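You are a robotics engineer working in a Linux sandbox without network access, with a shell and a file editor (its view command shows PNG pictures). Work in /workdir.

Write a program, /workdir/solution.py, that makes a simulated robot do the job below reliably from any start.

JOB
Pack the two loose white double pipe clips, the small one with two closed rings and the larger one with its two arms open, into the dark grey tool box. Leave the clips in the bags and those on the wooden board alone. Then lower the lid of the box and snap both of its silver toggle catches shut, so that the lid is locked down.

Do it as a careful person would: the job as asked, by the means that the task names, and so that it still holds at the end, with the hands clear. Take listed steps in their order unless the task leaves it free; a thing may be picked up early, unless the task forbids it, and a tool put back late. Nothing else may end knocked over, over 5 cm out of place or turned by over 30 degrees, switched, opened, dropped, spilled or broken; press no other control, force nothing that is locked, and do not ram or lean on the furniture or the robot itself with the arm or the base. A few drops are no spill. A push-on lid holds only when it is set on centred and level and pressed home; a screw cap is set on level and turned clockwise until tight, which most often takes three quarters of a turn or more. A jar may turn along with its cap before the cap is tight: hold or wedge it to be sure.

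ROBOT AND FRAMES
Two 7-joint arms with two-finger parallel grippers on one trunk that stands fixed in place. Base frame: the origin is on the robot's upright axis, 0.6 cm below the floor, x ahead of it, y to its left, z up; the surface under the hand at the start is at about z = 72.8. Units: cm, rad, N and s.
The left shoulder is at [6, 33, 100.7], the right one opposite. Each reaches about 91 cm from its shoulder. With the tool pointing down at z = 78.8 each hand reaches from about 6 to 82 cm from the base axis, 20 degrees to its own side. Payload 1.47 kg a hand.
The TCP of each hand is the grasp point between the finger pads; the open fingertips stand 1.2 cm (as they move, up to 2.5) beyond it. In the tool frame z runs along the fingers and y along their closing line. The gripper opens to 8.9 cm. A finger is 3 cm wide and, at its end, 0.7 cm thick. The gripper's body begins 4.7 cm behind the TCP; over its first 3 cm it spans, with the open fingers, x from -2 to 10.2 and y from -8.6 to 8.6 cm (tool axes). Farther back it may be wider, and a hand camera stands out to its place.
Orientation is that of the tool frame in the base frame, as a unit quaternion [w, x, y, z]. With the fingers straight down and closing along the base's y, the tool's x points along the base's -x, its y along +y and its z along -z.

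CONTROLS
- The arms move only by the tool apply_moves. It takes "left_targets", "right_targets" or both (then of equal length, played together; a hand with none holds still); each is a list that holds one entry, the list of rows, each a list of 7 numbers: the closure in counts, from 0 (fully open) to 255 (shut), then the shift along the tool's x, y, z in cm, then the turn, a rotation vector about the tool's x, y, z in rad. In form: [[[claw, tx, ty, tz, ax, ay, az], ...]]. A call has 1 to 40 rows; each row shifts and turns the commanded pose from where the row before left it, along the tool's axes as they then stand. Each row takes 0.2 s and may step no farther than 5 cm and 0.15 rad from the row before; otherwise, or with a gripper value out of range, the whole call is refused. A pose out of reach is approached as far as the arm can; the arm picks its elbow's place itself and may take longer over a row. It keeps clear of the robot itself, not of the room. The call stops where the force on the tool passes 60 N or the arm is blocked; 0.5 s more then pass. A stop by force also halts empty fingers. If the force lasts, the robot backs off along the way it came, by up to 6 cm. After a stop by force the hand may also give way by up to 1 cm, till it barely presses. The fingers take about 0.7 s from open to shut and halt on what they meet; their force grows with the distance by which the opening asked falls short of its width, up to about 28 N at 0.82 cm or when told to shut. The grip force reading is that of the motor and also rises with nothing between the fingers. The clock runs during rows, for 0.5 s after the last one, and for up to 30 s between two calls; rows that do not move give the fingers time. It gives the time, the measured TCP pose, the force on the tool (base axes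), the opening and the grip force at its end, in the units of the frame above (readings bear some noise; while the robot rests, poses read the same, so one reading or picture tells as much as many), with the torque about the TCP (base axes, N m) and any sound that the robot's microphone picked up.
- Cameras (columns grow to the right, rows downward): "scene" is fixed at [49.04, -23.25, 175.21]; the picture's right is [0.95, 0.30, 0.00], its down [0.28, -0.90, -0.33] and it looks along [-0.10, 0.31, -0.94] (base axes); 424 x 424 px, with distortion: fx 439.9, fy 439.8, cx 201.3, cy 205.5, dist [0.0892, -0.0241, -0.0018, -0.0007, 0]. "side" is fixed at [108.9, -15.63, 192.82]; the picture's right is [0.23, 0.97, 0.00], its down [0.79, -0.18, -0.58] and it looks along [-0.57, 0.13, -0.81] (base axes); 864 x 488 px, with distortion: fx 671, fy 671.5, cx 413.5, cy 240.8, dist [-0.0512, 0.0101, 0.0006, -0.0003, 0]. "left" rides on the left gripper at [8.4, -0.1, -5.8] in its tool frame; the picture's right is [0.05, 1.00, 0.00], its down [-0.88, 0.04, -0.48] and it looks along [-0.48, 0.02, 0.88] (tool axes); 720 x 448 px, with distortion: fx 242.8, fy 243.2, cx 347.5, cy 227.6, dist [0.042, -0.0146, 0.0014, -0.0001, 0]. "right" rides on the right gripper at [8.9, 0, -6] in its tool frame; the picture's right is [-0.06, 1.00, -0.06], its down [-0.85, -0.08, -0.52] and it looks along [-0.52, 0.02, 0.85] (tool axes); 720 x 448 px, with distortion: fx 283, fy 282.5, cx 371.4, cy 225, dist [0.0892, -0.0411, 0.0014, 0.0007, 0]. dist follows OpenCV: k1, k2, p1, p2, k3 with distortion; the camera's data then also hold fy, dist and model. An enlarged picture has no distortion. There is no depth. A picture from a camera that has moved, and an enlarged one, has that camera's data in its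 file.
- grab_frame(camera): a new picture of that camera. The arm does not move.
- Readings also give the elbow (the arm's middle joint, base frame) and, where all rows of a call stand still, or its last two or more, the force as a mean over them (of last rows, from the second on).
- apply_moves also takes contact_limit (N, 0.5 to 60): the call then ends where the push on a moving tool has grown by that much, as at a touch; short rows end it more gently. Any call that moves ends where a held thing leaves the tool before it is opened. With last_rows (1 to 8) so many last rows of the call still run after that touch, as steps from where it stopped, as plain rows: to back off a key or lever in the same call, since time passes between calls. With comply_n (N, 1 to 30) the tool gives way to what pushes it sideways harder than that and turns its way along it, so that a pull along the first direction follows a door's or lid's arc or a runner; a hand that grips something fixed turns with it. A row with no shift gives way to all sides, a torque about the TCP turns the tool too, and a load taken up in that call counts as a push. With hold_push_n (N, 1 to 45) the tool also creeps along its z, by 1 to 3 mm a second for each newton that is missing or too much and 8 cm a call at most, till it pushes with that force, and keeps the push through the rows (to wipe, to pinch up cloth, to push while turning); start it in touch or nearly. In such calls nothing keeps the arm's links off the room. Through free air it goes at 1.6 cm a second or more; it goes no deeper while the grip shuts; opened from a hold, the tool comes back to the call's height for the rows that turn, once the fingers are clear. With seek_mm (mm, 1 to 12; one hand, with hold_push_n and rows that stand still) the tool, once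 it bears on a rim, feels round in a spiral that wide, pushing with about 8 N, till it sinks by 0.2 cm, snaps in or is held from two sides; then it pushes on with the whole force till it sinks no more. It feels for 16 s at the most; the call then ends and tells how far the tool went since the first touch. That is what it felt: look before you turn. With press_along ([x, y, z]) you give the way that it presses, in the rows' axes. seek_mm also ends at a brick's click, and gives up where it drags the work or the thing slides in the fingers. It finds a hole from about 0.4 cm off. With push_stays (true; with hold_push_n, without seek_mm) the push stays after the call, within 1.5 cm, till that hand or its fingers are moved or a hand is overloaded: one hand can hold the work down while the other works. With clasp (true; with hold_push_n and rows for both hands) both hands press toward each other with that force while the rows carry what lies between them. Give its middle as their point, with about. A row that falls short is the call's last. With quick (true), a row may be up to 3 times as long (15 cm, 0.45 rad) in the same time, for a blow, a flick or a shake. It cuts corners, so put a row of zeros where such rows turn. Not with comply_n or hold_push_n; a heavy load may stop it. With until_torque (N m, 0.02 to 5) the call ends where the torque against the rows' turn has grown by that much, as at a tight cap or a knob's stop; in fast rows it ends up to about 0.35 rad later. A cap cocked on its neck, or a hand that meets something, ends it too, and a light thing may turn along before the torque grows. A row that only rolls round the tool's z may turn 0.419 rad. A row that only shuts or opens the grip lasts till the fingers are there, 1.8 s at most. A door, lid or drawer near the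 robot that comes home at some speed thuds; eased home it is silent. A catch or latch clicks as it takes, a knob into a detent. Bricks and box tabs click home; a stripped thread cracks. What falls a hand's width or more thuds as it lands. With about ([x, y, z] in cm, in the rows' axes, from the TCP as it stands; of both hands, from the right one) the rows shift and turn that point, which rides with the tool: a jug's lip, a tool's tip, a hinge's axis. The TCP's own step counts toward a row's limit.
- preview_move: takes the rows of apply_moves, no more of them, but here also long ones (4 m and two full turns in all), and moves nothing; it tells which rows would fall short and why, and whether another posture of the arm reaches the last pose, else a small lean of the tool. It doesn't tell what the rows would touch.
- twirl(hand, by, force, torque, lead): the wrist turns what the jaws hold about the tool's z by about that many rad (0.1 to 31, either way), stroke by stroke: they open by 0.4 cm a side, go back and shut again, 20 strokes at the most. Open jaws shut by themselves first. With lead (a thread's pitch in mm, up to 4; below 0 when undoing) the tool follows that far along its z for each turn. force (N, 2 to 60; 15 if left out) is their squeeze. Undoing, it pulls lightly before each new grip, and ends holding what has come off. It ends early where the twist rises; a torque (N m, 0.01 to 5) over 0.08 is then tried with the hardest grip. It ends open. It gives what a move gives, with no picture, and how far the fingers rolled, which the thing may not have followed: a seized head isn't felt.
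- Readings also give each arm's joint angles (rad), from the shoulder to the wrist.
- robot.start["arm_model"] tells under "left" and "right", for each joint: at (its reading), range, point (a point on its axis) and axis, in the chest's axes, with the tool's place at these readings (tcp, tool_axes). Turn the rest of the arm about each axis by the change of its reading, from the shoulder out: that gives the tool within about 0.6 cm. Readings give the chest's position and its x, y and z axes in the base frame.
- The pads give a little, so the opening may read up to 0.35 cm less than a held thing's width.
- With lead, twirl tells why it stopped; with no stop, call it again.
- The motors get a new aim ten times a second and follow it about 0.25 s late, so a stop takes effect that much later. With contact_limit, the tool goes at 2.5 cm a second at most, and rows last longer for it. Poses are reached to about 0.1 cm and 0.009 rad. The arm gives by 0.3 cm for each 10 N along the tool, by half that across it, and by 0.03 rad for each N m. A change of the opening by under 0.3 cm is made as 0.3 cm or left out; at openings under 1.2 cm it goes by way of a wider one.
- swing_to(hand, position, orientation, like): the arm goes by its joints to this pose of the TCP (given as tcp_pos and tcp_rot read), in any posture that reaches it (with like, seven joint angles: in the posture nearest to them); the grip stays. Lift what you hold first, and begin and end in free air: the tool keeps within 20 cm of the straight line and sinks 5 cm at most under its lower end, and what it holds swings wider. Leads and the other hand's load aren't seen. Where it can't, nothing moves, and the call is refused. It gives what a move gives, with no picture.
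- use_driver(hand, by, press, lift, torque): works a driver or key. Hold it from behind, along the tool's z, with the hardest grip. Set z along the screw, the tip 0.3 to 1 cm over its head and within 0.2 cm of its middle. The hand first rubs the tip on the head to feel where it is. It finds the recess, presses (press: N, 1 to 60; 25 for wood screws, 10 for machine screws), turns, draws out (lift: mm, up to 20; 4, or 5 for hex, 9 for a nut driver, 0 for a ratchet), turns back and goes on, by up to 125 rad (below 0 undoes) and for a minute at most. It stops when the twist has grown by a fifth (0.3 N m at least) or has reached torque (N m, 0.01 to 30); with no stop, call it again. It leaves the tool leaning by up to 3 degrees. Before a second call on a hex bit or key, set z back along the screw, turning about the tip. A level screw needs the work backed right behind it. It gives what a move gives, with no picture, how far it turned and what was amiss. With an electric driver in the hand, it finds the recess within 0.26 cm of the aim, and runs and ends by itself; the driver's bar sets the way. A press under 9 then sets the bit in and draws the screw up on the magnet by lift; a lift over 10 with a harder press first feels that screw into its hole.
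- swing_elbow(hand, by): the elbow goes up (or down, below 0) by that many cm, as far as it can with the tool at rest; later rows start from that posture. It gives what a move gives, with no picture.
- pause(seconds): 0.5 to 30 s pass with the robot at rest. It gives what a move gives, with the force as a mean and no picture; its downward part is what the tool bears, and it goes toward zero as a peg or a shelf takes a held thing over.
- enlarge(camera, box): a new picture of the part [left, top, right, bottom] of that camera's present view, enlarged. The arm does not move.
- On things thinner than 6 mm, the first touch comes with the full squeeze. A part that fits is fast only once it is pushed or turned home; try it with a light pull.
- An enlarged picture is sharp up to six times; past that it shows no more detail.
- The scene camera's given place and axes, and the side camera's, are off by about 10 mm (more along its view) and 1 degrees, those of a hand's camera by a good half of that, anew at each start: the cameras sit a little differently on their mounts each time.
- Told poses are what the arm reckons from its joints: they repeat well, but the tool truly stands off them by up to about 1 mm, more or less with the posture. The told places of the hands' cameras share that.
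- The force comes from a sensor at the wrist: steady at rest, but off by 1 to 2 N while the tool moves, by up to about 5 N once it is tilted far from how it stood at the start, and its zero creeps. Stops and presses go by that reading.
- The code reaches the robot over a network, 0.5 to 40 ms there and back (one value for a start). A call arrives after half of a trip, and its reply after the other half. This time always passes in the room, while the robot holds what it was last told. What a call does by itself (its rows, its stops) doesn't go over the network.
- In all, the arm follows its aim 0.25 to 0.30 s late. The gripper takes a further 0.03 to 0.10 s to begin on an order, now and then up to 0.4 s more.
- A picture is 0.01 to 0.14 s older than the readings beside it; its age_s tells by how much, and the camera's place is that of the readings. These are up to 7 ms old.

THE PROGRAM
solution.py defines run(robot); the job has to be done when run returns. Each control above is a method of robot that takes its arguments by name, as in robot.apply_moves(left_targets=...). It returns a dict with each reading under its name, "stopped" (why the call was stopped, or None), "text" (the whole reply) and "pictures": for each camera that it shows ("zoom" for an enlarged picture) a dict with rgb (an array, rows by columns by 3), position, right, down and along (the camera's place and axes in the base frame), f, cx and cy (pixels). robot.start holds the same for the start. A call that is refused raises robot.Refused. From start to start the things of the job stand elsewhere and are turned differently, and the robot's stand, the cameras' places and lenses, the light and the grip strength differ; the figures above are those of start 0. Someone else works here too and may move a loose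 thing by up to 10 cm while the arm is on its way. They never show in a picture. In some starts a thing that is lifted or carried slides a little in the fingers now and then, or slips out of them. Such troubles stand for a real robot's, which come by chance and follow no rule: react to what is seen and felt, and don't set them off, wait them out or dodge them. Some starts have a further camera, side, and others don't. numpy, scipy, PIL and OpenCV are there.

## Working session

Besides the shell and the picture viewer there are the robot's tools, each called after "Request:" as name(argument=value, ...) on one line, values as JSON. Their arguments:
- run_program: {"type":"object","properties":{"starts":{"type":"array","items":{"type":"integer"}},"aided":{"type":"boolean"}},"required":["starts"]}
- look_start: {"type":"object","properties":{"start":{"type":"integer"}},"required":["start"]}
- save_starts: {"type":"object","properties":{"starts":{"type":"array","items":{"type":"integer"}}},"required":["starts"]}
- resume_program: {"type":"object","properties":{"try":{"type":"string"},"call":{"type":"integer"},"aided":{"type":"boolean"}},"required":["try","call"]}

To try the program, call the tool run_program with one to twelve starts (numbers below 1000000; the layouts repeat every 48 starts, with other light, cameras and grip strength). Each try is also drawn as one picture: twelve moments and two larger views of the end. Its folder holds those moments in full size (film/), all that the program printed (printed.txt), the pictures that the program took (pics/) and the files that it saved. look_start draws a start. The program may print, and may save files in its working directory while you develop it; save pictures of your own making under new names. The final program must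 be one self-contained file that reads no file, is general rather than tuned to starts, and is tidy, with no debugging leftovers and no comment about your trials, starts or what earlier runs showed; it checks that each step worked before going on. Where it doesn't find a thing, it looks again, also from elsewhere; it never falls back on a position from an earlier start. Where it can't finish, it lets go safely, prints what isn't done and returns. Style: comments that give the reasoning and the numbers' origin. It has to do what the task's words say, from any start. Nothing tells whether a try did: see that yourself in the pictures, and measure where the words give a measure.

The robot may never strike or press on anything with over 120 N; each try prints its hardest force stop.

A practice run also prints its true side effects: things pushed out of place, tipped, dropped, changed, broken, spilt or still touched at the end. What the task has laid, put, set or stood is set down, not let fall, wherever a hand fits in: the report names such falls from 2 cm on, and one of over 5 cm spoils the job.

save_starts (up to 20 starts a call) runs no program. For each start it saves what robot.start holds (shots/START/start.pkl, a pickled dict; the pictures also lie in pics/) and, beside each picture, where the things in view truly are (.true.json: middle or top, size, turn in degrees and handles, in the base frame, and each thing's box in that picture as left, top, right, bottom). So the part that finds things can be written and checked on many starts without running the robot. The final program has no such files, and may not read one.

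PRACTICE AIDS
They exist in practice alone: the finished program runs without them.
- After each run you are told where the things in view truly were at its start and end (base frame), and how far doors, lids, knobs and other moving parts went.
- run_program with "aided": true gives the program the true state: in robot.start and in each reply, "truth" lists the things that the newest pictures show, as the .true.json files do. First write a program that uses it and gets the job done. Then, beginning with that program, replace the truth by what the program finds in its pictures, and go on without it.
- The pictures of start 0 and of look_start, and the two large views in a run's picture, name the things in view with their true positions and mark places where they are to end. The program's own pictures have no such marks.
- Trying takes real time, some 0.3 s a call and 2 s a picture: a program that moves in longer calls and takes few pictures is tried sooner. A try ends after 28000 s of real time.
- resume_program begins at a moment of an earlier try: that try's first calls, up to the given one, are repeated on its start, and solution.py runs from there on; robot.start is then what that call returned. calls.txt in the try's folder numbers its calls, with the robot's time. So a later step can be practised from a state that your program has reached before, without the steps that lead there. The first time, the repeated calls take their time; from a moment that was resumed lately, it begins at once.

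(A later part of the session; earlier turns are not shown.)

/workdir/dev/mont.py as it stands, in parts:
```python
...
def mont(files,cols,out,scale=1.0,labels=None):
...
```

Request:
run_program(starts=[0,1,3,4,6,7,21,25,27,34,35,82], aided=true)

```text
start 0: the program ran to its end; ended at 24 s after 18 calls; force stops 0; side effects: none; picture: runs/009_start0/film.png
truly, at the start (base frame, cm): small double pipe clip middle [56.5, -10.6, 73.5], turned -84.0 degrees; tool box top [52.2, 15.1, 73.2], turned -83.0 degrees; large double pipe clip middle [42.8, -20.5, 73.5], turned 75.0 degrees; tool box lid middle [69.7, 17.3, 95.1], turned to 105.0 degrees (shut 0.0, open 105.0); left tool box catch middle [37.2, 24.6, 82.6], turned to 80.0 degrees (shut 0.0, open 80.0); right tool box catch middle [40.1, 2.1, 82.6], turned to 80.0 degrees (shut 0.0, open 80.0)
truly, at the end (base frame, cm): small double pipe clip middle [56.5, -10.6, 73.5], turned -84.0 degrees; tool box top [52.2, 15.1, 73.2], turned -83.0 degrees; large double pipe clip middle [42.8, -20.5, 73.5], turned 75.0 degrees; tool box lid middle [69.7, 17.3, 95.1], turned to 105.0 degrees (shut 0.0, open 105.0); left tool box catch middle [37.2, 24.6, 82.6], turned to 80.0 degrees (shut 0.0, open 80.0); right tool box catch middle [40.1, 2.1, 82.6], turned to 80.0 degrees (shut 0.0, open 80.0); large loose clip left lid middle [39.8, -23.2, 73.5], turned to 97.0 degrees (shut 0.0, open 150.0); large clip jaw middle [41.7, -20.8, 73.5], turned to -5.0 degrees (shut -5.0, open 20.0); large clip jaw middle [42.0, -19.7, 73.5], turned to -5.0 degrees (shut -5.0, open 20.0); large loose clip right lid middle [41.2, -17.2, 73.5], turned to 70.0 degrees (shut 0.0, open 150.0); waste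 pipe adaptor middle [56.3, -26.8, 75.0], turned -50.0 degrees; valve cap middle [61.0, -33.5, 76.5], turned -92.0 degrees; air admittance valve middle [61.0, -33.5, 74.5], turned -92.0 degrees; small clip jaw middle [57.6, -13.1, 73.5], turned to -5.0 degrees (shut -5.0, open 20.0); small loose clip right lid middle [58.1, -12.2, 73.5], turned to -0.0 degrees (shut 0.0, open 150.0); swept waste bend middle [57.3, -42.6, 75.1], turned -142.0 degrees
truly, parts that move: tool box lid turns from 0 (shut) to 105 (open) degrees: 105 at the start, 105 to 105 on the way, 105 at the end; left tool box catch turns from 0 (shut) to 80 (open) degrees: 80 at the start, 80 to 80 on the way, 80 at the end; right tool box catch turns from 0 (shut) to 80 (open) degrees: 80 at the start, 80 to 80 on the way, 80 at the end; large loose clip left lid turns from 0 (shut) to 150 (open) degrees: 97 at the start, 97 to 97 on the way, 97 at the end; large clip jaw turns from -5 (shut) to 20 (open) degrees: -5 at the start, -5 to -5 on the way, -5 at the end; large clip jaw turns from -5 (shut) to 20 (open) degrees: -5 at the start, -5 to -5 on the way, -5 at the end; large loose clip right lid turns from 0 (shut) to 150 (open) degrees: 70 at the start, 70 to 70 on the way, 70 at the end; small push-fit elbow collet slides from 0 (shut) to 1 (open) mm: -0 at the start, -0 to -0 on the way, -0 at the end

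start 1: the program ran to its end; ended at 21 s after 17 calls; force stops 0; side effects: none; picture: runs/009_start1/film.png
truly, at the start (base frame, cm): small double pipe clip middle [58.1, -25.4, 80.4], turned -50.0 degrees; tool box top [55.1, 15.7, 80.0], turned -88.0 degrees; large double pipe clip middle [53.2, -12.4, 80.4], turned -107.0 degrees; tool box lid middle [74.6, 16.4, 103.6], turned to 105.0 degrees (shut 0.0, open 105.0); left tool box catch middle [39.7, 28.0, 89.7], turned to 80.0 degrees (shut 0.0, open 80.0); right tool box catch middle [40.5, 2.5, 89.7], turned to 80.0 degrees (shut 0.0, open 80.0)
truly, at the end (base frame, cm): small double pipe clip middle [58.1, -25.4, 80.4], turned -50.0 degrees; tool box top [55.1, 15.7, 80.0], turned -88.0 degrees; large double pipe clip middle [53.2, -12.4, 80.4], turned -107.0 degrees; tool box lid middle [74.6, 16.4, 103.6], turned to 105.0 degrees (shut 0.0, open 105.0); left tool box catch middle [39.7, 28.0, 89.7], turned to 80.0 degrees (shut 0.0, open 80.0); right tool box catch middle [40.5, 2.5, 89.7], turned to 80.0 degrees (shut 0.0, open 80.0); large clip jaw middle [54.0, -13.3, 80.4], turned to -5.0 degrees (shut -5.0, open 20.0); large loose clip right lid middle [54.8, -16.0, 80.4], turned to 70.0 degrees (shut 0.0, open 150.0); large clip jaw middle [54.4, -12.0, 80.4], turned to -5.0 degrees (shut -5.0, open 20.0); large loose clip left lid middle [56.6, -9.6, 80.4], turned to 97.0 degrees (shut 0.0, open 150.0); small clip jaw middle [57.0, -22.6, 80.4], turned to -5.0 degrees (shut -5.0, open 20.0); small loose clip left lid middle [58.0, -22.9, 80.4], turned to -0.0 degrees (shut 0.0, open 150.0); small loose clip right lid middle [60.5, -25.9, 80.4], turned to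 -0.0 degrees (shut 0.0, open 150.0); small clip jaw middle [60.6, -27.0, 80.4], turned to -5.0 degrees (shut -5.0, open 20.0); waste pipe adaptor middle [58.8, -34.0, 82.0], turned -126.0 degrees; swept waste bend middle [50.7, -42.5, 82.2], turned 168.0 degrees
truly, parts that move: tool box lid turns from 0 (shut) to 105 (open) degrees: 105 at the start, 105 to 105 on the way, 105 at the end; left tool box catch turns from 0 (shut) to 80 (open) degrees: 80 at the start, 80 to 80 on the way, 80 at the end; right tool box catch turns from 0 (shut) to 80 (open) degrees: 80 at the start, 80 to 80 on the way, 80 at the end; small clip jaw turns from -5 (shut) to 20 (open) degrees: -5 at the start, -5 to -5 on the way, -5 at the end; small loose clip left lid turns from 0 (shut) to 150 (open) degrees: -0 at the start, -0 to -0 on the way, -0 at the end; small clip jaw turns from -5 (shut) to 20 (open) degrees: -5 at the start, -5 to -5 on the way, -5 at the end; small loose clip right lid turns from 0 (shut) to 150 (open) degrees: -0 at the start, -0 to -0 on the way, -0 at the end; large loose clip right lid turns from 0 (shut) to 150 (open) degrees: 70 at the start, 70 to 70 on the way, 70 at the end

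start 3: the program ran to its end; ended at 19 s after 17 calls; force stops 0; side effects: none; picture: runs/009_start3/film.png
truly, at the start (base frame, cm): small double pipe clip middle [52.4, -25.4, 79.1], turned 15.0 degrees; tool box top [46.7, 5.4, 78.8], turned -86.0 degrees; large double pipe clip middle [50.7, -32.8, 79.2], turned 75.0 degrees; tool box lid middle [65.4, 6.7, 101.2], turned to 105.0 degrees (shut 0.0, open 105.0); left tool box catch middle [31.4, 16.7, 87.7], turned to 80.0 degrees (shut 0.0, open 80.0); right tool box catch middle [33.2, -8.1, 87.7], turned to 80.0 degrees (shut 0.0, open 80.0); tool box middle [46.7, 5.4, 84.3], turned -86.0 degrees
truly, at the end (base frame, cm): small double pipe clip middle [52.4, -25.4, 79.1], turned 15.0 degrees; tool box top [46.7, 5.4, 78.8], turned -86.0 degrees; large double pipe clip middle [50.7, -32.8, 79.2], turned 75.0 degrees; tool box lid middle [65.4, 6.7, 101.2], turned to 105.0 degrees (shut 0.0, open 105.0); left tool box catch middle [31.4, 16.7, 87.7], turned to 80.0 degrees (shut 0.0, open 80.0); right tool box catch middle [33.2, -8.1, 87.7], turned to 80.0 degrees (shut 0.0, open 80.0); large loose clip left lid middle [47.5, -35.7, 79.2], turned to 97.0 degrees (shut 0.0, open 150.0); large clip jaw middle [49.6, -33.2, 79.2], turned to -5.0 degrees (shut -5.0, open 20.0); large clip jaw middle [49.9, -31.9, 79.2], turned to -5.0 degrees (shut -5.0, open 20.0); large loose clip right lid middle [49.0, -29.1, 79.2], turned to 70.0 degrees (shut 0.0, open 150.0); small clip jaw middle [49.4, -25.3, 79.1], turned to -5.0 degrees (shut -5.0, open 20.0); small loose clip left lid middle [50.1, -24.4, 79.1], turned to -0.0 degrees (shut 0.0, open 150.0); waste pipe adaptor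 middle [56.6, -37.0, 80.8], turned -90.0 degrees; swept waste bend middle [49.2, -45.4, 80.9], turned -159.0 degrees; small loose clip right lid middle [53.8, -23.4, 79.1], turned to -0.0 degrees (shut 0.0, open 150.0); small clip jaw middle [54.9, -23.8, 79.1], turned to -5.0 degrees (shut -5.0, open 20.0)
truly, parts that move: tool box lid turns from 0 (shut) to 105 (open) degrees: 105 at the start, 105 to 105 on the way, 105 at the end; left tool box catch turns from 0 (shut) to 80 (open) degrees: 80 at the start, 80 to 80 on the way, 80 at the end; right tool box catch turns from 0 (shut) to 80 (open) degrees: 80 at the start, 80 to 80 on the way, 80 at the end; large loose clip right lid turns from 0 (shut) to 150 (open) degrees: 70 at the start, 70 to 70 on the way, 70 at the end; large clip jaw turns from -5 (shut) to 20 (open) degrees: -5 at the start, -5 to -5 on the way, -5 at the end; large clip jaw turns from -5 (shut) to 20 (open) degrees: -5 at the start, -5 to -5 on the way, -5 at the end; small loose clip left lid turns from 0 (shut) to 150 (open) degrees: -0 at the start, -0 to -0 on the way, -0 at the end; large loose clip left lid turns from 0 (shut) to 150 (open) degrees: 97 at the start, 97 to 97 on the way, 97 at the end

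start 4: the program ran to its end; ended at 21 s after 17 calls; force stops 0; side effects: none; picture: runs/009_start4/film.png
truly, at the start (base frame, cm): small double pipe clip middle [38.3, -43.0, 79.9], turned -144.0 degrees; tool box top [48.6, 12.6, 79.5], turned -95.0 degrees; large double pipe clip middle [43.6, -21.8, 79.9], turned 167.0 degrees; tool box lid middle [66.5, 11.0, 101.4], turned to 105.0 degrees (shut 0.0, open 105.0); left tool box catch middle [35.9, 25.4, 88.6], turned to 80.0 degrees (shut 0.0, open 80.0); right tool box catch middle [33.8, 2.1, 88.6], turned to 80.0 degrees (shut 0.0, open 80.0)
truly, at the end (base frame, cm): small double pipe clip middle [38.3, -43.0, 79.9], turned -144.0 degrees; tool box top [48.6, 12.6, 79.5], turned -95.0 degrees; large double pipe clip middle [43.6, -21.8, 79.9], turned 167.0 degrees; tool box lid middle [66.5, 11.0, 101.4], turned to 105.0 degrees (shut 0.0, open 105.0); left tool box catch middle [35.9, 25.4, 88.6], turned to 80.0 degrees (shut 0.0, open 80.0); right tool box catch middle [33.8, 2.1, 88.6], turned to 80.0 degrees (shut 0.0, open 80.0); large loose clip right lid middle [40.1, -23.6, 79.9], turned to 70.0 degrees (shut 0.0, open 150.0); large clip jaw middle [42.7, -22.6, 79.9], turned to -5.0 degrees (shut -5.0, open 20.0); large clip jaw middle [44.0, -22.9, 79.9], turned to -5.0 degrees (shut -5.0, open 20.0); large loose clip left lid middle [46.6, -24.9, 79.9], turned to 97.0 degrees (shut 0.0, open 150.0); small clip jaw middle [41.1, -42.1, 79.9], turned to -5.0 degrees (shut -5.0, open 20.0); small loose clip left lid middle [40.7, -43.2, 79.9], turned to -0.0 degrees (shut 0.0, open 150.0); small loose clip right lid middle [37.6, -45.4, 79.9], turned to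 -0.0 degrees (shut 0.0, open 150.0); small clip jaw middle [36.5, -45.4, 79.9], turned to -5.0 degrees (shut -5.0, open 20.0); waste pipe adaptor middle [56.0, -42.8, 81.5], turned -99.0 degrees; swept waste bend middle [41.6, -55.1, 81.6], turned -142.0 degrees
truly, parts that move: tool box lid turns from 0 (shut) to 105 (open) degrees: 105 at the start, 105 to 105 on the way, 105 at the end; left tool box catch turns from 0 (shut) to 80 (open) degrees: 80 at the start, 80 to 80 on the way, 80 at the end; right tool box catch turns from 0 (shut) to 80 (open) degrees: 80 at the start, 80 to 80 on the way, 80 at the end; large loose clip left lid turns from 0 (shut) to 150 (open) degrees: 97 at the start, 97 to 97 on the way, 97 at the end; large clip jaw turns from -5 (shut) to 20 (open) degrees: -5 at the start, -5 to -5 on the way, -5 at the end; large loose clip right lid turns from 0 (shut) to 150 (open) degrees: 70 at the start, 70 to 70 on the way, 70 at the end; small loose clip left lid turns from 0 (shut) to 150 (open) degrees: -0 at the start, -0 to -0 on the way, -0 at the end; small loose clip right lid turns from 0 (shut) to 150 (open) degrees: -0 at the start, -0 to -0 on the way, -0 at the end

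start 6: the program ran to its end; ended at 21 s after 17 calls; force stops 0; side effects: none; picture: runs/009_start6/film.png
truly, at the start (base frame, cm): small double pipe clip middle [50.1, -16.3, 71.9], turned 134.0 degrees; tool box top [58.9, 11.1, 71.6], turned -75.0 degrees; large double pipe clip middle [60.2, -14.0, 72.0], turned -91.0 degrees; tool box lid middle [74.3, 15.3, 91.5], turned to 105.0 degrees (shut 0.0, open 105.0); left tool box catch middle [44.3, 17.8, 80.3], turned to 80.0 degrees (shut 0.0, open 80.0); right tool box catch middle [49.7, -2.0, 80.3], turned to 80.0 degrees (shut 0.0, open 80.0)
truly, at the end (base frame, cm): small double pipe clip middle [50.1, -16.3, 71.9], turned 134.0 degrees; tool box top [58.9, 11.1, 71.6], turned -75.0 degrees; large double pipe clip middle [60.2, -14.0, 72.0], turned -91.0 degrees; tool box lid middle [74.3, 15.3, 91.5], turned to 105.0 degrees (shut 0.0, open 105.0); left tool box catch middle [44.3, 17.8, 80.3], turned to 80.0 degrees (shut 0.0, open 80.0); right tool box catch middle [49.7, -2.0, 80.3], turned to 80.0 degrees (shut 0.0, open 80.0); small clip jaw middle [51.3, -18.7, 71.9], turned to -5.0 degrees (shut -5.0, open 20.0); small loose clip left lid middle [50.4, -18.5, 71.9], turned to -0.0 degrees (shut 0.0, open 150.0); small loose clip right lid middle [47.9, -16.0, 71.9], turned to -0.0 degrees (shut 0.0, open 150.0); large clip jaw middle [61.1, -14.6, 72.0], turned to -5.0 degrees (shut -5.0, open 20.0); small clip jaw middle [47.8, -15.0, 71.9], turned to -5.0 degrees (shut -5.0, open 20.0); large clip jaw middle [61.1, -13.4, 72.0], turned to -5.0 degrees (shut -5.0, open 20.0); large loose clip right lid middle [62.4, -16.8, 72.0], turned to 70.0 degrees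 (shut 0.0, open 150.0); large loose clip left lid middle [62.4, -10.8, 72.0], turned to 97.0 degrees (shut 0.0, open 150.0); waste pipe adaptor middle [65.6, -29.2, 73.4], turned -140.0 degrees; tool box middle [58.9, 11.1, 76.9], turned -75.0 degrees
truly, parts that move: tool box lid turns from 0 (shut) to 105 (open) degrees: 105 at the start, 105 to 105 on the way, 105 at the end; left tool box catch turns from 0 (shut) to 80 (open) degrees: 80 at the start, 80 to 80 on the way, 80 at the end; right tool box catch turns from 0 (shut) to 80 (open) degrees: 80 at the start, 80 to 80 on the way, 80 at the end; small loose clip left lid turns from 0 (shut) to 150 (open) degrees: -0 at the start, -0 to -0 on the way, -0 at the end; small clip jaw turns from -5 (shut) to 20 (open) degrees: -5 at the start, -5 to -5 on the way, -5 at the end; small loose clip right lid turns from 0 (shut) to 150 (open) degrees: -0 at the start, -0 to -0 on the way, -0 at the end; large loose clip right lid turns from 0 (shut) to 150 (open) degrees: 70 at the start, 70 to 70 on the way, 70 at the end; large clip jaw turns from -5 (shut) to 20 (open) degrees: -5 at the start, -5 to -5 on the way, -5 at the end

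start 7: the program ran to its end; ended at 22 s after 18 calls; force stops 0; side effects: none; picture: runs/009_start7/film.png
truly, at the start (base frame, cm): small double pipe clip middle [46.7, -33.6, 72.6], turned -91.0 degrees; tool box top [50.2, -5.7, 72.3], turned 66.0 degrees; large double pipe clip middle [61.9, -42.7, 72.7], turned -74.0 degrees; tool box lid middle [35.8, 0.6, 92.1], turned to 105.0 degrees (shut 0.0, open 105.0); left tool box catch middle [57.2, -19.7, 81.0], turned to 80.0 degrees (shut 0.0, open 80.0); right tool box catch middle [65.2, -1.3, 81.0], turned to 80.0 degrees (shut 0.0, open 80.0)
truly, at the end (base frame, cm): small double pipe clip middle [46.7, -33.6, 72.6], turned -91.0 degrees; tool box top [50.2, -5.7, 72.3], turned 66.0 degrees; large double pipe clip middle [61.9, -42.7, 72.7], turned -74.0 degrees; tool box lid middle [35.8, 0.6, 92.1], turned to 105.0 degrees (shut 0.0, open 105.0); left tool box catch middle [57.2, -19.7, 81.0], turned to 80.0 degrees (shut 0.0, open 80.0); right tool box catch middle [65.2, -1.3, 81.0], turned to 80.0 degrees (shut 0.0, open 80.0); waste pipe adaptor middle [53.3, -43.1, 74.1], turned -130.0 degrees; large clip jaw middle [62.6, -41.8, 72.7], turned to -5.0 degrees (shut -5.0, open 20.0); large clip jaw middle [62.9, -43.0, 72.7], turned to -5.0 degrees (shut -5.0, open 20.0); large loose clip left lid middle [63.1, -38.8, 72.7], turned to 97.0 degrees (shut 0.0, open 150.0); valve cap middle [61.1, -54.8, 75.7], turned -111.0 degrees; small clip jaw middle [47.5, -36.2, 72.6], turned to -5.0 degrees (shut -5.0, open 20.0); large loose clip right lid middle [64.9, -44.7, 72.7], turned to 70.0 degrees (shut 0.0, open 150.0); small loose clip right lid middle [48.1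, -35.4, 72.6], turned to -0.0 degrees (shut 0.0, open 150.0); air admittance valve middle [61.1, -54.8, 73.7], turned -111.0 degrees; swept waste bend middle [45.1, -51.1, 74.2], turned -127.0 degrees
truly, parts that move: tool box lid turns from 0 (shut) to 105 (open) degrees: 105 at the start, 105 to 105 on the way, 105 at the end; left tool box catch turns from 0 (shut) to 80 (open) degrees: 80 at the start, 80 to 80 on the way, 80 at the end; right tool box catch turns from 0 (shut) to 80 (open) degrees: 80 at the start, 80 to 80 on the way, 80 at the end; small loose clip right lid turns from 0 (shut) to 150 (open) degrees: -0 at the start, -0 to -0 on the way, -0 at the end; small loose clip left lid turns from 0 (shut) to 150 (open) degrees: -0 at the start, -0 to -0 on the way, -0 at the end; small clip jaw turns from -5 (shut) to 20 (open) degrees: -5 at the start, -5 to -5 on the way, -5 at the end; large loose clip left lid turns from 0 (shut) to 150 (open) degrees: 97 at the start, 97 to 97 on the way, 97 at the end; large clip jaw turns from -5 (shut) to 20 (open) degrees: -5 at the start, -5 to -5 on the way, -5 at the end

start 21: the program ran to its end; ended at 22 s after 17 calls; force stops 0; side effects: none; picture: runs/009_start21/film.png
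truly, at the start (base frame, cm): small double pipe clip middle [56.3, -15.7, 83.8], turned -93.0 degrees; tool box top [55.0, 15.7, 83.5], turned -84.0 degrees; large double pipe clip middle [50.7, -35.7, 83.8], turned 129.0 degrees; tool box lid middle [74.9, 17.6, 108.1], turned to 105.0 degrees (shut 0.0, open 105.0); left tool box catch middle [38.4, 27.0, 94.0], turned to 80.0 degrees (shut 0.0, open 80.0); right tool box catch middle [41.0, 1.3, 94.0], turned to 80.0 degrees (shut 0.0, open 80.0)
truly, at the end (base frame, cm): small double pipe clip middle [56.3, -15.7, 83.8], turned -93.0 degrees; tool box top [55.0, 15.7, 83.5], turned -84.0 degrees; large double pipe clip middle [50.7, -35.7, 83.8], turned 129.0 degrees; tool box lid middle [74.9, 17.6, 108.1], turned to 105.0 degrees (shut 0.0, open 105.0); left tool box catch middle [38.4, 27.0, 94.0], turned to 80.0 degrees (shut 0.0, open 80.0); right tool box catch middle [41.0, 1.3, 94.0], turned to 80.0 degrees (shut 0.0, open 80.0); large loose clip right lid middle [46.8, -35.0, 83.8], turned to 70.0 degrees (shut 0.0, open 150.0); large clip jaw middle [49.5, -35.9, 83.8], turned to -5.0 degrees (shut -5.0, open 20.0); large clip jaw middle [50.3, -36.9, 83.8], turned to -5.0 degrees (shut -5.0, open 20.0); large loose clip left lid middle [51.1, -40.0, 83.8], turned to 97.0 degrees (shut 0.0, open 150.0); waste pipe adaptor middle [60.0, -33.3, 85.5], turned -31.0 degrees; swept waste bend middle [54.8, -47.2, 85.6], turned -142.0 degrees; large push-fit coupler collar middle [50.7, -52.6, 85.1], turned to -0.0 degrees (shut 0.0, open 90.0); large push-fit coupler middle [48.6, -53.2, 85.1], turned 17.0 degrees; large push-fit coupler collet middle [52.3, -52.1, 85.1], slid to -0.0 (shut 0.0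, open 0.1); large push-fit coupler collar middle [46.5, -53.9, 85.1], turned to -0.0 degrees (shut 0.0, open 90.0)
truly, parts that move: tool box lid turns from 0 (shut) to 105 (open) degrees: 105 at the start, 105 to 105 on the way, 105 at the end; left tool box catch turns from 0 (shut) to 80 (open) degrees: 80 at the start, 80 to 80 on the way, 80 at the end; right tool box catch turns from 0 (shut) to 80 (open) degrees: 80 at the start, 80 to 80 on the way, 80 at the end; large loose clip right lid turns from 0 (shut) to 150 (open) degrees: 70 at the start, 70 to 70 on the way, 70 at the end; large clip jaw turns from -5 (shut) to 20 (open) degrees: -5 at the start, -5 to -5 on the way, -5 at the end; large clip jaw turns from -5 (shut) to 20 (open) degrees: -5 at the start, -5 to -5 on the way, -5 at the end; large loose clip left lid turns from 0 (shut) to 150 (open) degrees: 97 at the start, 97 to 97 on the way, 97 at the end; small clip jaw turns from -5 (shut) to 20 (open) degrees: -5 at the start, -5 to -5 on the way, -5 at the end

start 25: the program ran to its end; ended at 21 s after 17 calls; force stops 0; side effects: none; picture: runs/009_start25/film.png
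truly, at the start (base frame, cm): small double pipe clip middle [63.7, -42.7, 72.9], turned -102.0 degrees; tool box top [53.1, 14.6, 72.6], turned -97.0 degrees; large double pipe clip middle [45.4, -33.1, 73.0], turned 28.0 degrees; tool box lid middle [69.9, 12.5, 93.2], turned to 105.0 degrees (shut 0.0, open 105.0); left tool box catch middle [41.6, 27.1, 81.2], turned to 80.0 degrees (shut 0.0, open 80.0); right tool box catch middle [38.9, 5.3, 81.2], turned to 80.0 degrees (shut 0.0, open 80.0)
truly, at the end (base frame, cm): small double pipe clip middle [63.7, -42.7, 72.9], turned -102.0 degrees; tool box top [53.1, 14.6, 72.6], turned -97.0 degrees; large double pipe clip middle [45.4, -33.1, 73.0], turned 28.0 degrees; tool box lid middle [69.9, 12.5, 93.2], turned to 105.0 degrees (shut 0.0, open 105.0); left tool box catch middle [41.6, 27.1, 81.2], turned to 80.0 degrees (shut 0.0, open 80.0); right tool box catch middle [38.9, 5.3, 81.2], turned to 80.0 degrees (shut 0.0, open 80.0); large loose clip left lid middle [41.5, -32.8, 73.0], turned to 97.0 degrees (shut 0.0, open 150.0); large clip jaw middle [44.4, -32.6, 73.0], turned to -5.0 degrees (shut -5.0, open 20.0); large clip jaw middle [45.4, -32.1, 73.0], turned to -5.0 degrees (shut -5.0, open 20.0); large loose clip right lid middle [46.7, -29.8, 73.0], turned to 70.0 degrees (shut 0.0, open 150.0); swept waste bend middle [47.8, -48.2, 74.6], turned 163.0 degrees; waste pipe adaptor middle [54.3, -42.2, 74.4], turned -69.0 degrees; valve cap middle [57.4, -52.5, 76.0], turned -113.0 degrees; air admittance valve middle [57.4, -52.5, 74.0], turned -113.0 degrees; large push-fit coupler collar middle [44.9, -60.3, 74.1], turned to -0.0 degrees (shut 0.0, open 90.0); large push-fit coupler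 middle [46.9, -59.9, 74.1], turned 10.0 degrees
truly, parts that move: tool box lid turns from 0 (shut) to 105 (open) degrees: 105 at the start, 105 to 105 on the way, 105 at the end; left tool box catch turns from 0 (shut) to 80 (open) degrees: 80 at the start, 80 to 80 on the way, 80 at the end; right tool box catch turns from 0 (shut) to 80 (open) degrees: 80 at the start, 80 to 80 on the way, 80 at the end; large loose clip left lid turns from 0 (shut) to 150 (open) degrees: 97 at the start, 97 to 97 on the way, 97 at the end; large clip jaw turns from -5 (shut) to 20 (open) degrees: -5 at the start, -5 to -5 on the way, -5 at the end; large clip jaw turns from -5 (shut) to 20 (open) degrees: -5 at the start, -5 to -5 on the way, -5 at the end; large loose clip right lid turns from 0 (shut) to 150 (open) degrees: 70 at the start, 70 to 70 on the way, 70 at the end; small loose clip left lid turns from 0 (shut) to 150 (open) degrees: -0 at the start, -0 to -0 on the way, -0 at the end

start 27: the program ran to its end; ended at 20 s after 17 calls; force stops 0; side effects: none; picture: runs/009_start27/film.png
truly, at the start (base frame, cm): small double pipe clip middle [49.0, -22.7, 78.7], turned 51.0 degrees; tool box top [53.4, 37.4, 78.4], turned -76.0 degrees; large double pipe clip middle [71.5, -25.9, 78.8], turned 80.0 degrees; tool box lid middle [70.6, 41.8, 100.1], turned to 105.0 degrees (shut 0.0, open 105.0); left tool box catch middle [37.3, 45.2, 87.5], turned to 80.0 degrees (shut 0.0, open 80.0); right tool box catch middle [43.1, 22.9, 87.5], turned to 80.0 degrees (shut 0.0, open 80.0)
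truly, at the end (base frame, cm): small double pipe clip middle [49.0, -22.7, 78.7], turned 51.0 degrees; tool box top [53.4, 37.4, 78.4], turned -76.0 degrees; large double pipe clip middle [71.5, -25.9, 78.8], turned 80.0 degrees; tool box lid middle [70.6, 41.8, 100.1], turned to 105.0 degrees (shut 0.0, open 105.0); left tool box catch middle [37.3, 45.2, 87.5], turned to 80.0 degrees (shut 0.0, open 80.0); right tool box catch middle [43.1, 22.9, 87.5], turned to 80.0 degrees (shut 0.0, open 80.0); waste pipe adaptor middle [63.2, -27.5, 80.4], turned -96.0 degrees; large loose clip left lid middle [68.5, -29.0, 78.8], turned to 97.0 degrees (shut 0.0, open 150.0); valve cap middle [71.1, -36.2, 82.1], turned -84.0 degrees; large clip jaw middle [70.4, -26.3, 78.8], turned to -5.0 degrees (shut -5.0, open 20.0); large clip jaw middle [70.6, -25.1, 78.8], turned to -5.0 degrees (shut -5.0, open 20.0); large loose clip right lid middle [69.5, -22.5, 78.8], turned to 70.0 degrees (shut 0.0, open 150.0); air admittance valve middle [71.1, -36.2, 79.9], turned -84.0 degrees; swept waste bend middle [60.2, -38.5, 80.5], turned -138.0 degrees; small clip jaw middle [50.1, -19.9, 78.7], turned to -5.0 degrees (shut -5.0, open 20.0); large push-fit elbow collet middle [69.2, -44.4, 80.0], slid to -0.0 (shut 0.0, open 0.1)
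truly, parts that move: tool box lid turns from 0 (shut) to 105 (open) degrees: 105 at the start, 105 to 105 on the way, 105 at the end; left tool box catch turns from 0 (shut) to 80 (open) degrees: 80 at the start, 80 to 80 on the way, 80 at the end; right tool box catch turns from 0 (shut) to 80 (open) degrees: 80 at the start, 80 to 80 on the way, 80 at the end; small loose clip right lid turns from 0 (shut) to 150 (open) degrees: -0 at the start, -0 to -0 on the way, -0 at the end; small clip jaw turns from -5 (shut) to 20 (open) degrees: -5 at the start, -5 to -5 on the way, -5 at the end; small loose clip left lid turns from 0 (shut) to 150 (open) degrees: -0 at the start, -0 to -0 on the way, -0 at the end; small clip jaw turns from -5 (shut) to 20 (open) degrees: -5 at the start, -5 to -5 on the way, -5 at the end; small clip jaw turns from -5 (shut) to 20 (open) degrees: -5 at the start, -5 to -5 on the way, -5 at the end

start 34: the program ran to its end; ended at 23 s after 17 calls; force stops 0; side effects: none; picture: runs/009_start34/film.png
truly, at the start (base frame, cm): small double pipe clip middle [51.2, -36.0, 74.0], turned 170.0 degrees; tool box top [50.4, 2.0, 73.7], turned 86.0 degrees; large double pipe clip middle [49.4, -22.3, 74.1], turned 67.0 degrees; tool box lid middle [33.8, 3.2, 94.3], turned to 105.0 degrees (shut 0.0, open 105.0); left tool box catch middle [62.3, -9.7, 82.5], turned to 80.0 degrees (shut 0.0, open 80.0); right tool box catch middle [63.9, 11.7, 82.5], turned to 80.0 degrees (shut 0.0, open 80.0); tool box middle [50.4, 2.0, 79.1], turned 86.0 degrees
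truly, at the end (base frame, cm): small double pipe clip middle [51.2, -36.0, 74.0], turned 170.0 degrees; tool box top [50.4, 2.0, 73.7], turned 86.0 degrees; large double pipe clip middle [49.4, -22.3, 74.1], turned 67.0 degrees; tool box lid middle [33.8, 3.2, 94.3], turned to 105.0 degrees (shut 0.0, open 105.0); left tool box catch middle [62.3, -9.7, 82.5], turned to 80.0 degrees (shut 0.0, open 80.0); right tool box catch middle [63.9, 11.7, 82.5], turned to 80.0 degrees (shut 0.0, open 80.0); large loose clip left lid middle [46.0, -24.5, 74.1], turned to 97.0 degrees (shut 0.0, open 150.0); large clip jaw middle [48.3, -22.4, 74.1], turned to -5.0 degrees (shut -5.0, open 20.0); large clip jaw middle [48.8, -21.3, 74.1], turned to -5.0 degrees (shut -5.0, open 20.0); large loose clip right lid middle [48.3, -18.7, 74.1], turned to 70.0 degrees (shut 0.0, open 150.0); small clip jaw middle [48.5, -36.3, 74.0], turned to -5.0 degrees (shut -5.0, open 20.0); small loose clip right lid middle [49.2, -37.1, 74.0], turned to -0.0 degrees (shut 0.0, open 150.0); small loose clip left lid middle [52.8, -37.7, 74.0], turned to -0.0 degrees (shut 0.0, open 150.0); small clip jaw middle [53.7, -37.3, 74.0], turned to -5.0 degrees (shut -5.0, open 20.0); swept waste bend middle [50.1, -47.5, 75.6], turned -144.0 degrees; waste pipe adaptor middle [61.5, -42.8, 75.5], turned -148.0 degrees
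truly, parts that move: tool box lid turns from 0 (shut) to 105 (open) degrees: 105 at the start, 105 to 105 on the way, 105 at the end; left tool box catch turns from 0 (shut) to 80 (open) degrees: 80 at the start, 80 to 80 on the way, 80 at the end; right tool box catch turns from 0 (shut) to 80 (open) degrees: 80 at the start, 80 to 80 on the way, 80 at the end; large loose clip right lid turns from 0 (shut) to 150 (open) degrees: 70 at the start, 70 to 70 on the way, 70 at the end; small clip jaw turns from -5 (shut) to 20 (open) degrees: -5 at the start, -5 to -5 on the way, -5 at the end; small loose clip right lid turns from 0 (shut) to 150 (open) degrees: -0 at the start, -0 to -0 on the way, -0 at the end; large loose clip left lid turns from 0 (shut) to 150 (open) degrees: 97 at the start, 97 to 97 on the way, 97 at the end; small loose clip left lid turns from 0 (shut) to 150 (open) degrees: -0 at the start, -0 to -0 on the way, -0 at the end

start 35: the program ran to its end; ended at 20 s after 17 calls; force stops 0; side effects: none; picture: runs/009_start35/film.png
truly, at the start (base frame, cm): small double pipe clip middle [62.2, -33.2, 79.7], turned 60.0 degrees; tool box top [65.5, 12.2, 79.4], turned -90.0 degrees; large double pipe clip middle [53.3, -24.3, 79.8], turned 84.0 degrees; tool box lid middle [84.6, 12.3, 102.2], turned to 105.0 degrees (shut 0.0, open 105.0); left tool box catch middle [50.8, 24.6, 88.6], turned to 80.0 degrees (shut 0.0, open 80.0); right tool box catch middle [51.0, -0.5, 88.6], turned to 80.0 degrees (shut 0.0, open 80.0)
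truly, at the end (base frame, cm): small double pipe clip middle [62.2, -33.2, 79.7], turned 60.0 degrees; tool box top [65.5, 12.2, 79.4], turned -90.0 degrees; large double pipe clip middle [53.3, -24.3, 79.8], turned 84.0 degrees; tool box lid middle [84.6, 12.3, 102.2], turned to 105.0 degrees (shut 0.0, open 105.0); left tool box catch middle [50.8, 24.6, 88.6], turned to 80.0 degrees (shut 0.0, open 80.0); right tool box catch middle [51.0, -0.5, 88.6], turned to 80.0 degrees (shut 0.0, open 80.0); large loose clip left lid middle [50.5, -27.6, 79.8], turned to 97.0 degrees (shut 0.0, open 150.0); large clip jaw middle [52.2, -24.8, 79.8], turned to -5.0 degrees (shut -5.0, open 20.0); large clip jaw middle [52.3, -23.6, 79.8], turned to -5.0 degrees (shut -5.0, open 20.0); large loose clip right lid middle [51.1, -21.0, 79.8], turned to 70.0 degrees (shut 0.0, open 150.0); small loose clip left lid middle [59.9, -34.1, 79.7], turned to -0.0 degrees (shut 0.0, open 150.0); small loose clip right lid middle [61.8, -30.7, 79.7], turned to -0.0 degrees (shut 0.0, open 150.0); small clip jaw middle [60.0, -35.1, 79.7], turned to -5.0 degrees (shut -5.0, open 20.0); small clip jaw middle [62.8, -30.3, 79.7], turned to -5.0 degrees (shut -5.0, open 20.0); swept waste bend middle [60.3, -46.2, 81.5], turned -150.0 degrees; waste pipe adaptor middle [70.7, -40.3, 81.4], turned -70.0 degrees
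truly, parts that move: tool box lid turns from 0 (shut) to 105 (open) degrees: 105 at the start, 105 to 105 on the way, 105 at the end; left tool box catch turns from 0 (shut) to 80 (open) degrees: 80 at the start, 80 to 80 on the way, 80 at the end; right tool box catch turns from 0 (shut) to 80 (open) degrees: 80 at the start, 80 to 80 on the way, 80 at the end; large loose clip left lid turns from 0 (shut) to 150 (open) degrees: 97 at the start, 97 to 97 on the way, 97 at the end; large clip jaw turns from -5 (shut) to 20 (open) degrees: -5 at the start, -5 to -5 on the way, -5 at the end; large clip jaw turns from -5 (shut) to 20 (open) degrees: -5 at the start, -5 to -5 on the way, -5 at the end; large loose clip right lid turns from 0 (shut) to 150 (open) degrees: 70 at the start, 70 to 70 on the way, 70 at the end; small loose clip left lid turns from 0 (shut) to 150 (open) degrees: -0 at the start, -0 to -0 on the way, -0 at the end

start 82: the program ran to its end; ended at 23 s after 17 calls; force stops 0; side effects: none; picture: runs/009_start82/film.png
truly, at the start (base frame, cm): small double pipe clip middle [51.2, -35.9, 74.0], turned 170.0 degrees; tool box top [50.4, 2.0, 73.7], turned 86.0 degrees; large double pipe clip middle [49.4, -22.3, 74.1], turned 67.0 degrees; tool box lid middle [33.8, 3.2, 94.3], turned to 105.0 degrees (shut 0.0, open 105.0); left tool box catch middle [62.3, -9.7, 82.5], turned to 80.0 degrees (shut 0.0, open 80.0); right tool box catch middle [63.9, 11.7, 82.5], turned to 80.0 degrees (shut 0.0, open 80.0)
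truly, at the end (base frame, cm): small double pipe clip middle [51.2, -35.9, 74.0], turned 170.0 degrees; tool box top [50.4, 2.0, 73.7], turned 86.0 degrees; large double pipe clip middle [49.4, -22.3, 74.1], turned 67.0 degrees; tool box lid middle [33.8, 3.2, 94.3], turned to 105.0 degrees (shut 0.0, open 105.0); left tool box catch middle [62.3, -9.7, 82.5], turned to 80.0 degrees (shut 0.0, open 80.0); right tool box catch middle [63.9, 11.7, 82.5], turned to 80.0 degrees (shut 0.0, open 80.0); large loose clip left lid middle [46.0, -24.5, 74.1], turned to 97.0 degrees (shut 0.0, open 150.0); large clip jaw middle [48.3, -22.4, 74.1], turned to -5.0 degrees (shut -5.0, open 20.0); large clip jaw middle [48.8, -21.3, 74.1], turned to -5.0 degrees (shut -5.0, open 20.0); large loose clip right lid middle [48.3, -18.7, 74.1], turned to 70.0 degrees (shut 0.0, open 150.0); small clip jaw middle [48.5, -36.3, 74.0], turned to -5.0 degrees (shut -5.0, open 20.0); small loose clip right lid middle [49.2, -37.1, 74.0], turned to -0.0 degrees (shut 0.0, open 150.0); small loose clip left lid middle [52.8, -37.7, 74.0], turned to -0.0 degrees (shut 0.0, open 150.0); small clip jaw middle [53.7, -37.2, 74.0], turned to -5.0 degrees (shut -5.0, open 20.0); waste pipe adaptor middle [61.5, -42.8, 75.5], turned -148.0 degrees; swept waste bend middle [50.1, -47.5, 75.6], turned -144.0 degrees
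truly, parts that move: tool box lid turns from 0 (shut) to 105 (open) degrees: 105 at the start, 105 to 105 on the way, 105 at the end; left tool box catch turns from 0 (shut) to 80 (open) degrees: 80 at the start, 80 to 80 on the way, 80 at the end; right tool box catch turns from 0 (shut) to 80 (open) degrees: 80 at the start, 80 to 80 on the way, 80 at the end; large loose clip left lid turns from 0 (shut) to 150 (open) degrees: 97 at the start, 97 to 97 on the way, 97 at the end; large clip jaw turns from -5 (shut) to 20 (open) degrees: -5 at the start, -5 to -5 on the way, -5 at the end; large clip jaw turns from -5 (shut) to 20 (open) degrees: -5 at the start, -5 to -5 on the way, -5 at the end; small loose clip right lid turns from 0 (shut) to 150 (open) degrees: -0 at the start, -0 to -0 on the way, -0 at the end; small loose clip left lid turns from 0 (shut) to 150 (open) degrees: -0 at the start, -0 to -0 on the way, -0 at the end
```

```bash
cd /workdir && cat runs/009_start0/log.txt | cut -c1-220; grep -h "no way\|stopp\|force" runs/009_*/log.txt | cut -c1-200 | head; grep -h "^s\|^l" runs/009_*/log.txt | awk '{print $(NF-1)}' | sort -g | tail -3
cat > dev/data.py <<'E'
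import pickle,glob,numpy as np
def load(s,run='009'):
    return pickle.load(open(f'/workdir/runs/{run}_start{s}/data.pkl','rb'))
STARTS=[0,1,3,4,6,7,21,25,27,34,35,82]
E
python3 - <<'E'
import sys; sys.path.insert(0,'dev')
from data import *; from mont import mont
ims=[];lab=[]
for s in (0,7):
    D=load(s)
    for d in D['data']:
        if d['tag'] in('scene',): continue
        ims.append(d['pic']['rgb'][...,::-1].copy()); lab.append(f"{s} {d['tag']} {d['cam']} f{d['pic']['f']:.0f}")
mont(ims,3,'/tmp/a.png',.7,lab)
E
```

```text
elbow [ 1.43 -0.64 -0.7   1.72 -0.41  1.91 -2.45] [ 0.74 -0.43 -0.36  1.75 -0.15  1.8  -2.76] 1.5 hest position: [0.01, -0.01, 100.72]
chest axes: [[1.0, 0.0, 0.0], [0.0, 1.0, 0.0], [0.0, 0.0, 1.0]]
elbow [ 0.62 -0.13 -0.01  1.38 -0.    1.89 -2.52] [ 0.62 -0.13 -0.01  1.38 -0.    1.89 -2.52] 1.5 hest position: [0.01, -0.01, 100.72]
chest axes: [[1.0, 0.0, 0.0], [0.0, 1.0, 0.0], [0.0, 0.0, 1.0]]
survey 0 27 None [-0.02 -0.05 -0.03] [-0.17 -0.77 -0.04  2.23  0.28  1.22 -0.03] 0.006187827365178016 7.6
survey 0 21 None [-0.05 -0.01  0.04] [ 0.29 -0.44  0.24  2.08  0.28  0.92 -0.18] 0.009570734461582242 12.4
survey 0 8 None [ 0.01 -0.08 -0.03] [-0.01 -0.83 -0.16  2.32  0.28  1.11  0.02] 0.00647126756009786 14.7
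survey 0 6 None [0.04 0.1  0.05] [ 0.04 -0.39  0.29  1.9   0.19  1.2  -0.11] 0.012452618770022003 17.3
scan 0 5 None [ 0.01  0.08 -0.01] [ 0.04 -0.56  0.05  2.44  0.09  0.87 -0.08] 0.002688055391853461 19.0
small 0 6 None [ 0.04 -0.07  0.07] [ 0.21 -0.09  0.21  2.42  0.14  0.41 -0.13] 0.007854812836375014 21.6
large 0.8 6 None [0.07 0.03 0.06] [ 0.28 -0.48 -0.25  2.69  0.36  0.8  -1.33] 0.019628291178919982 24.3
0.025383763075415344
0.02992748406411557
0.030790695243704702
```

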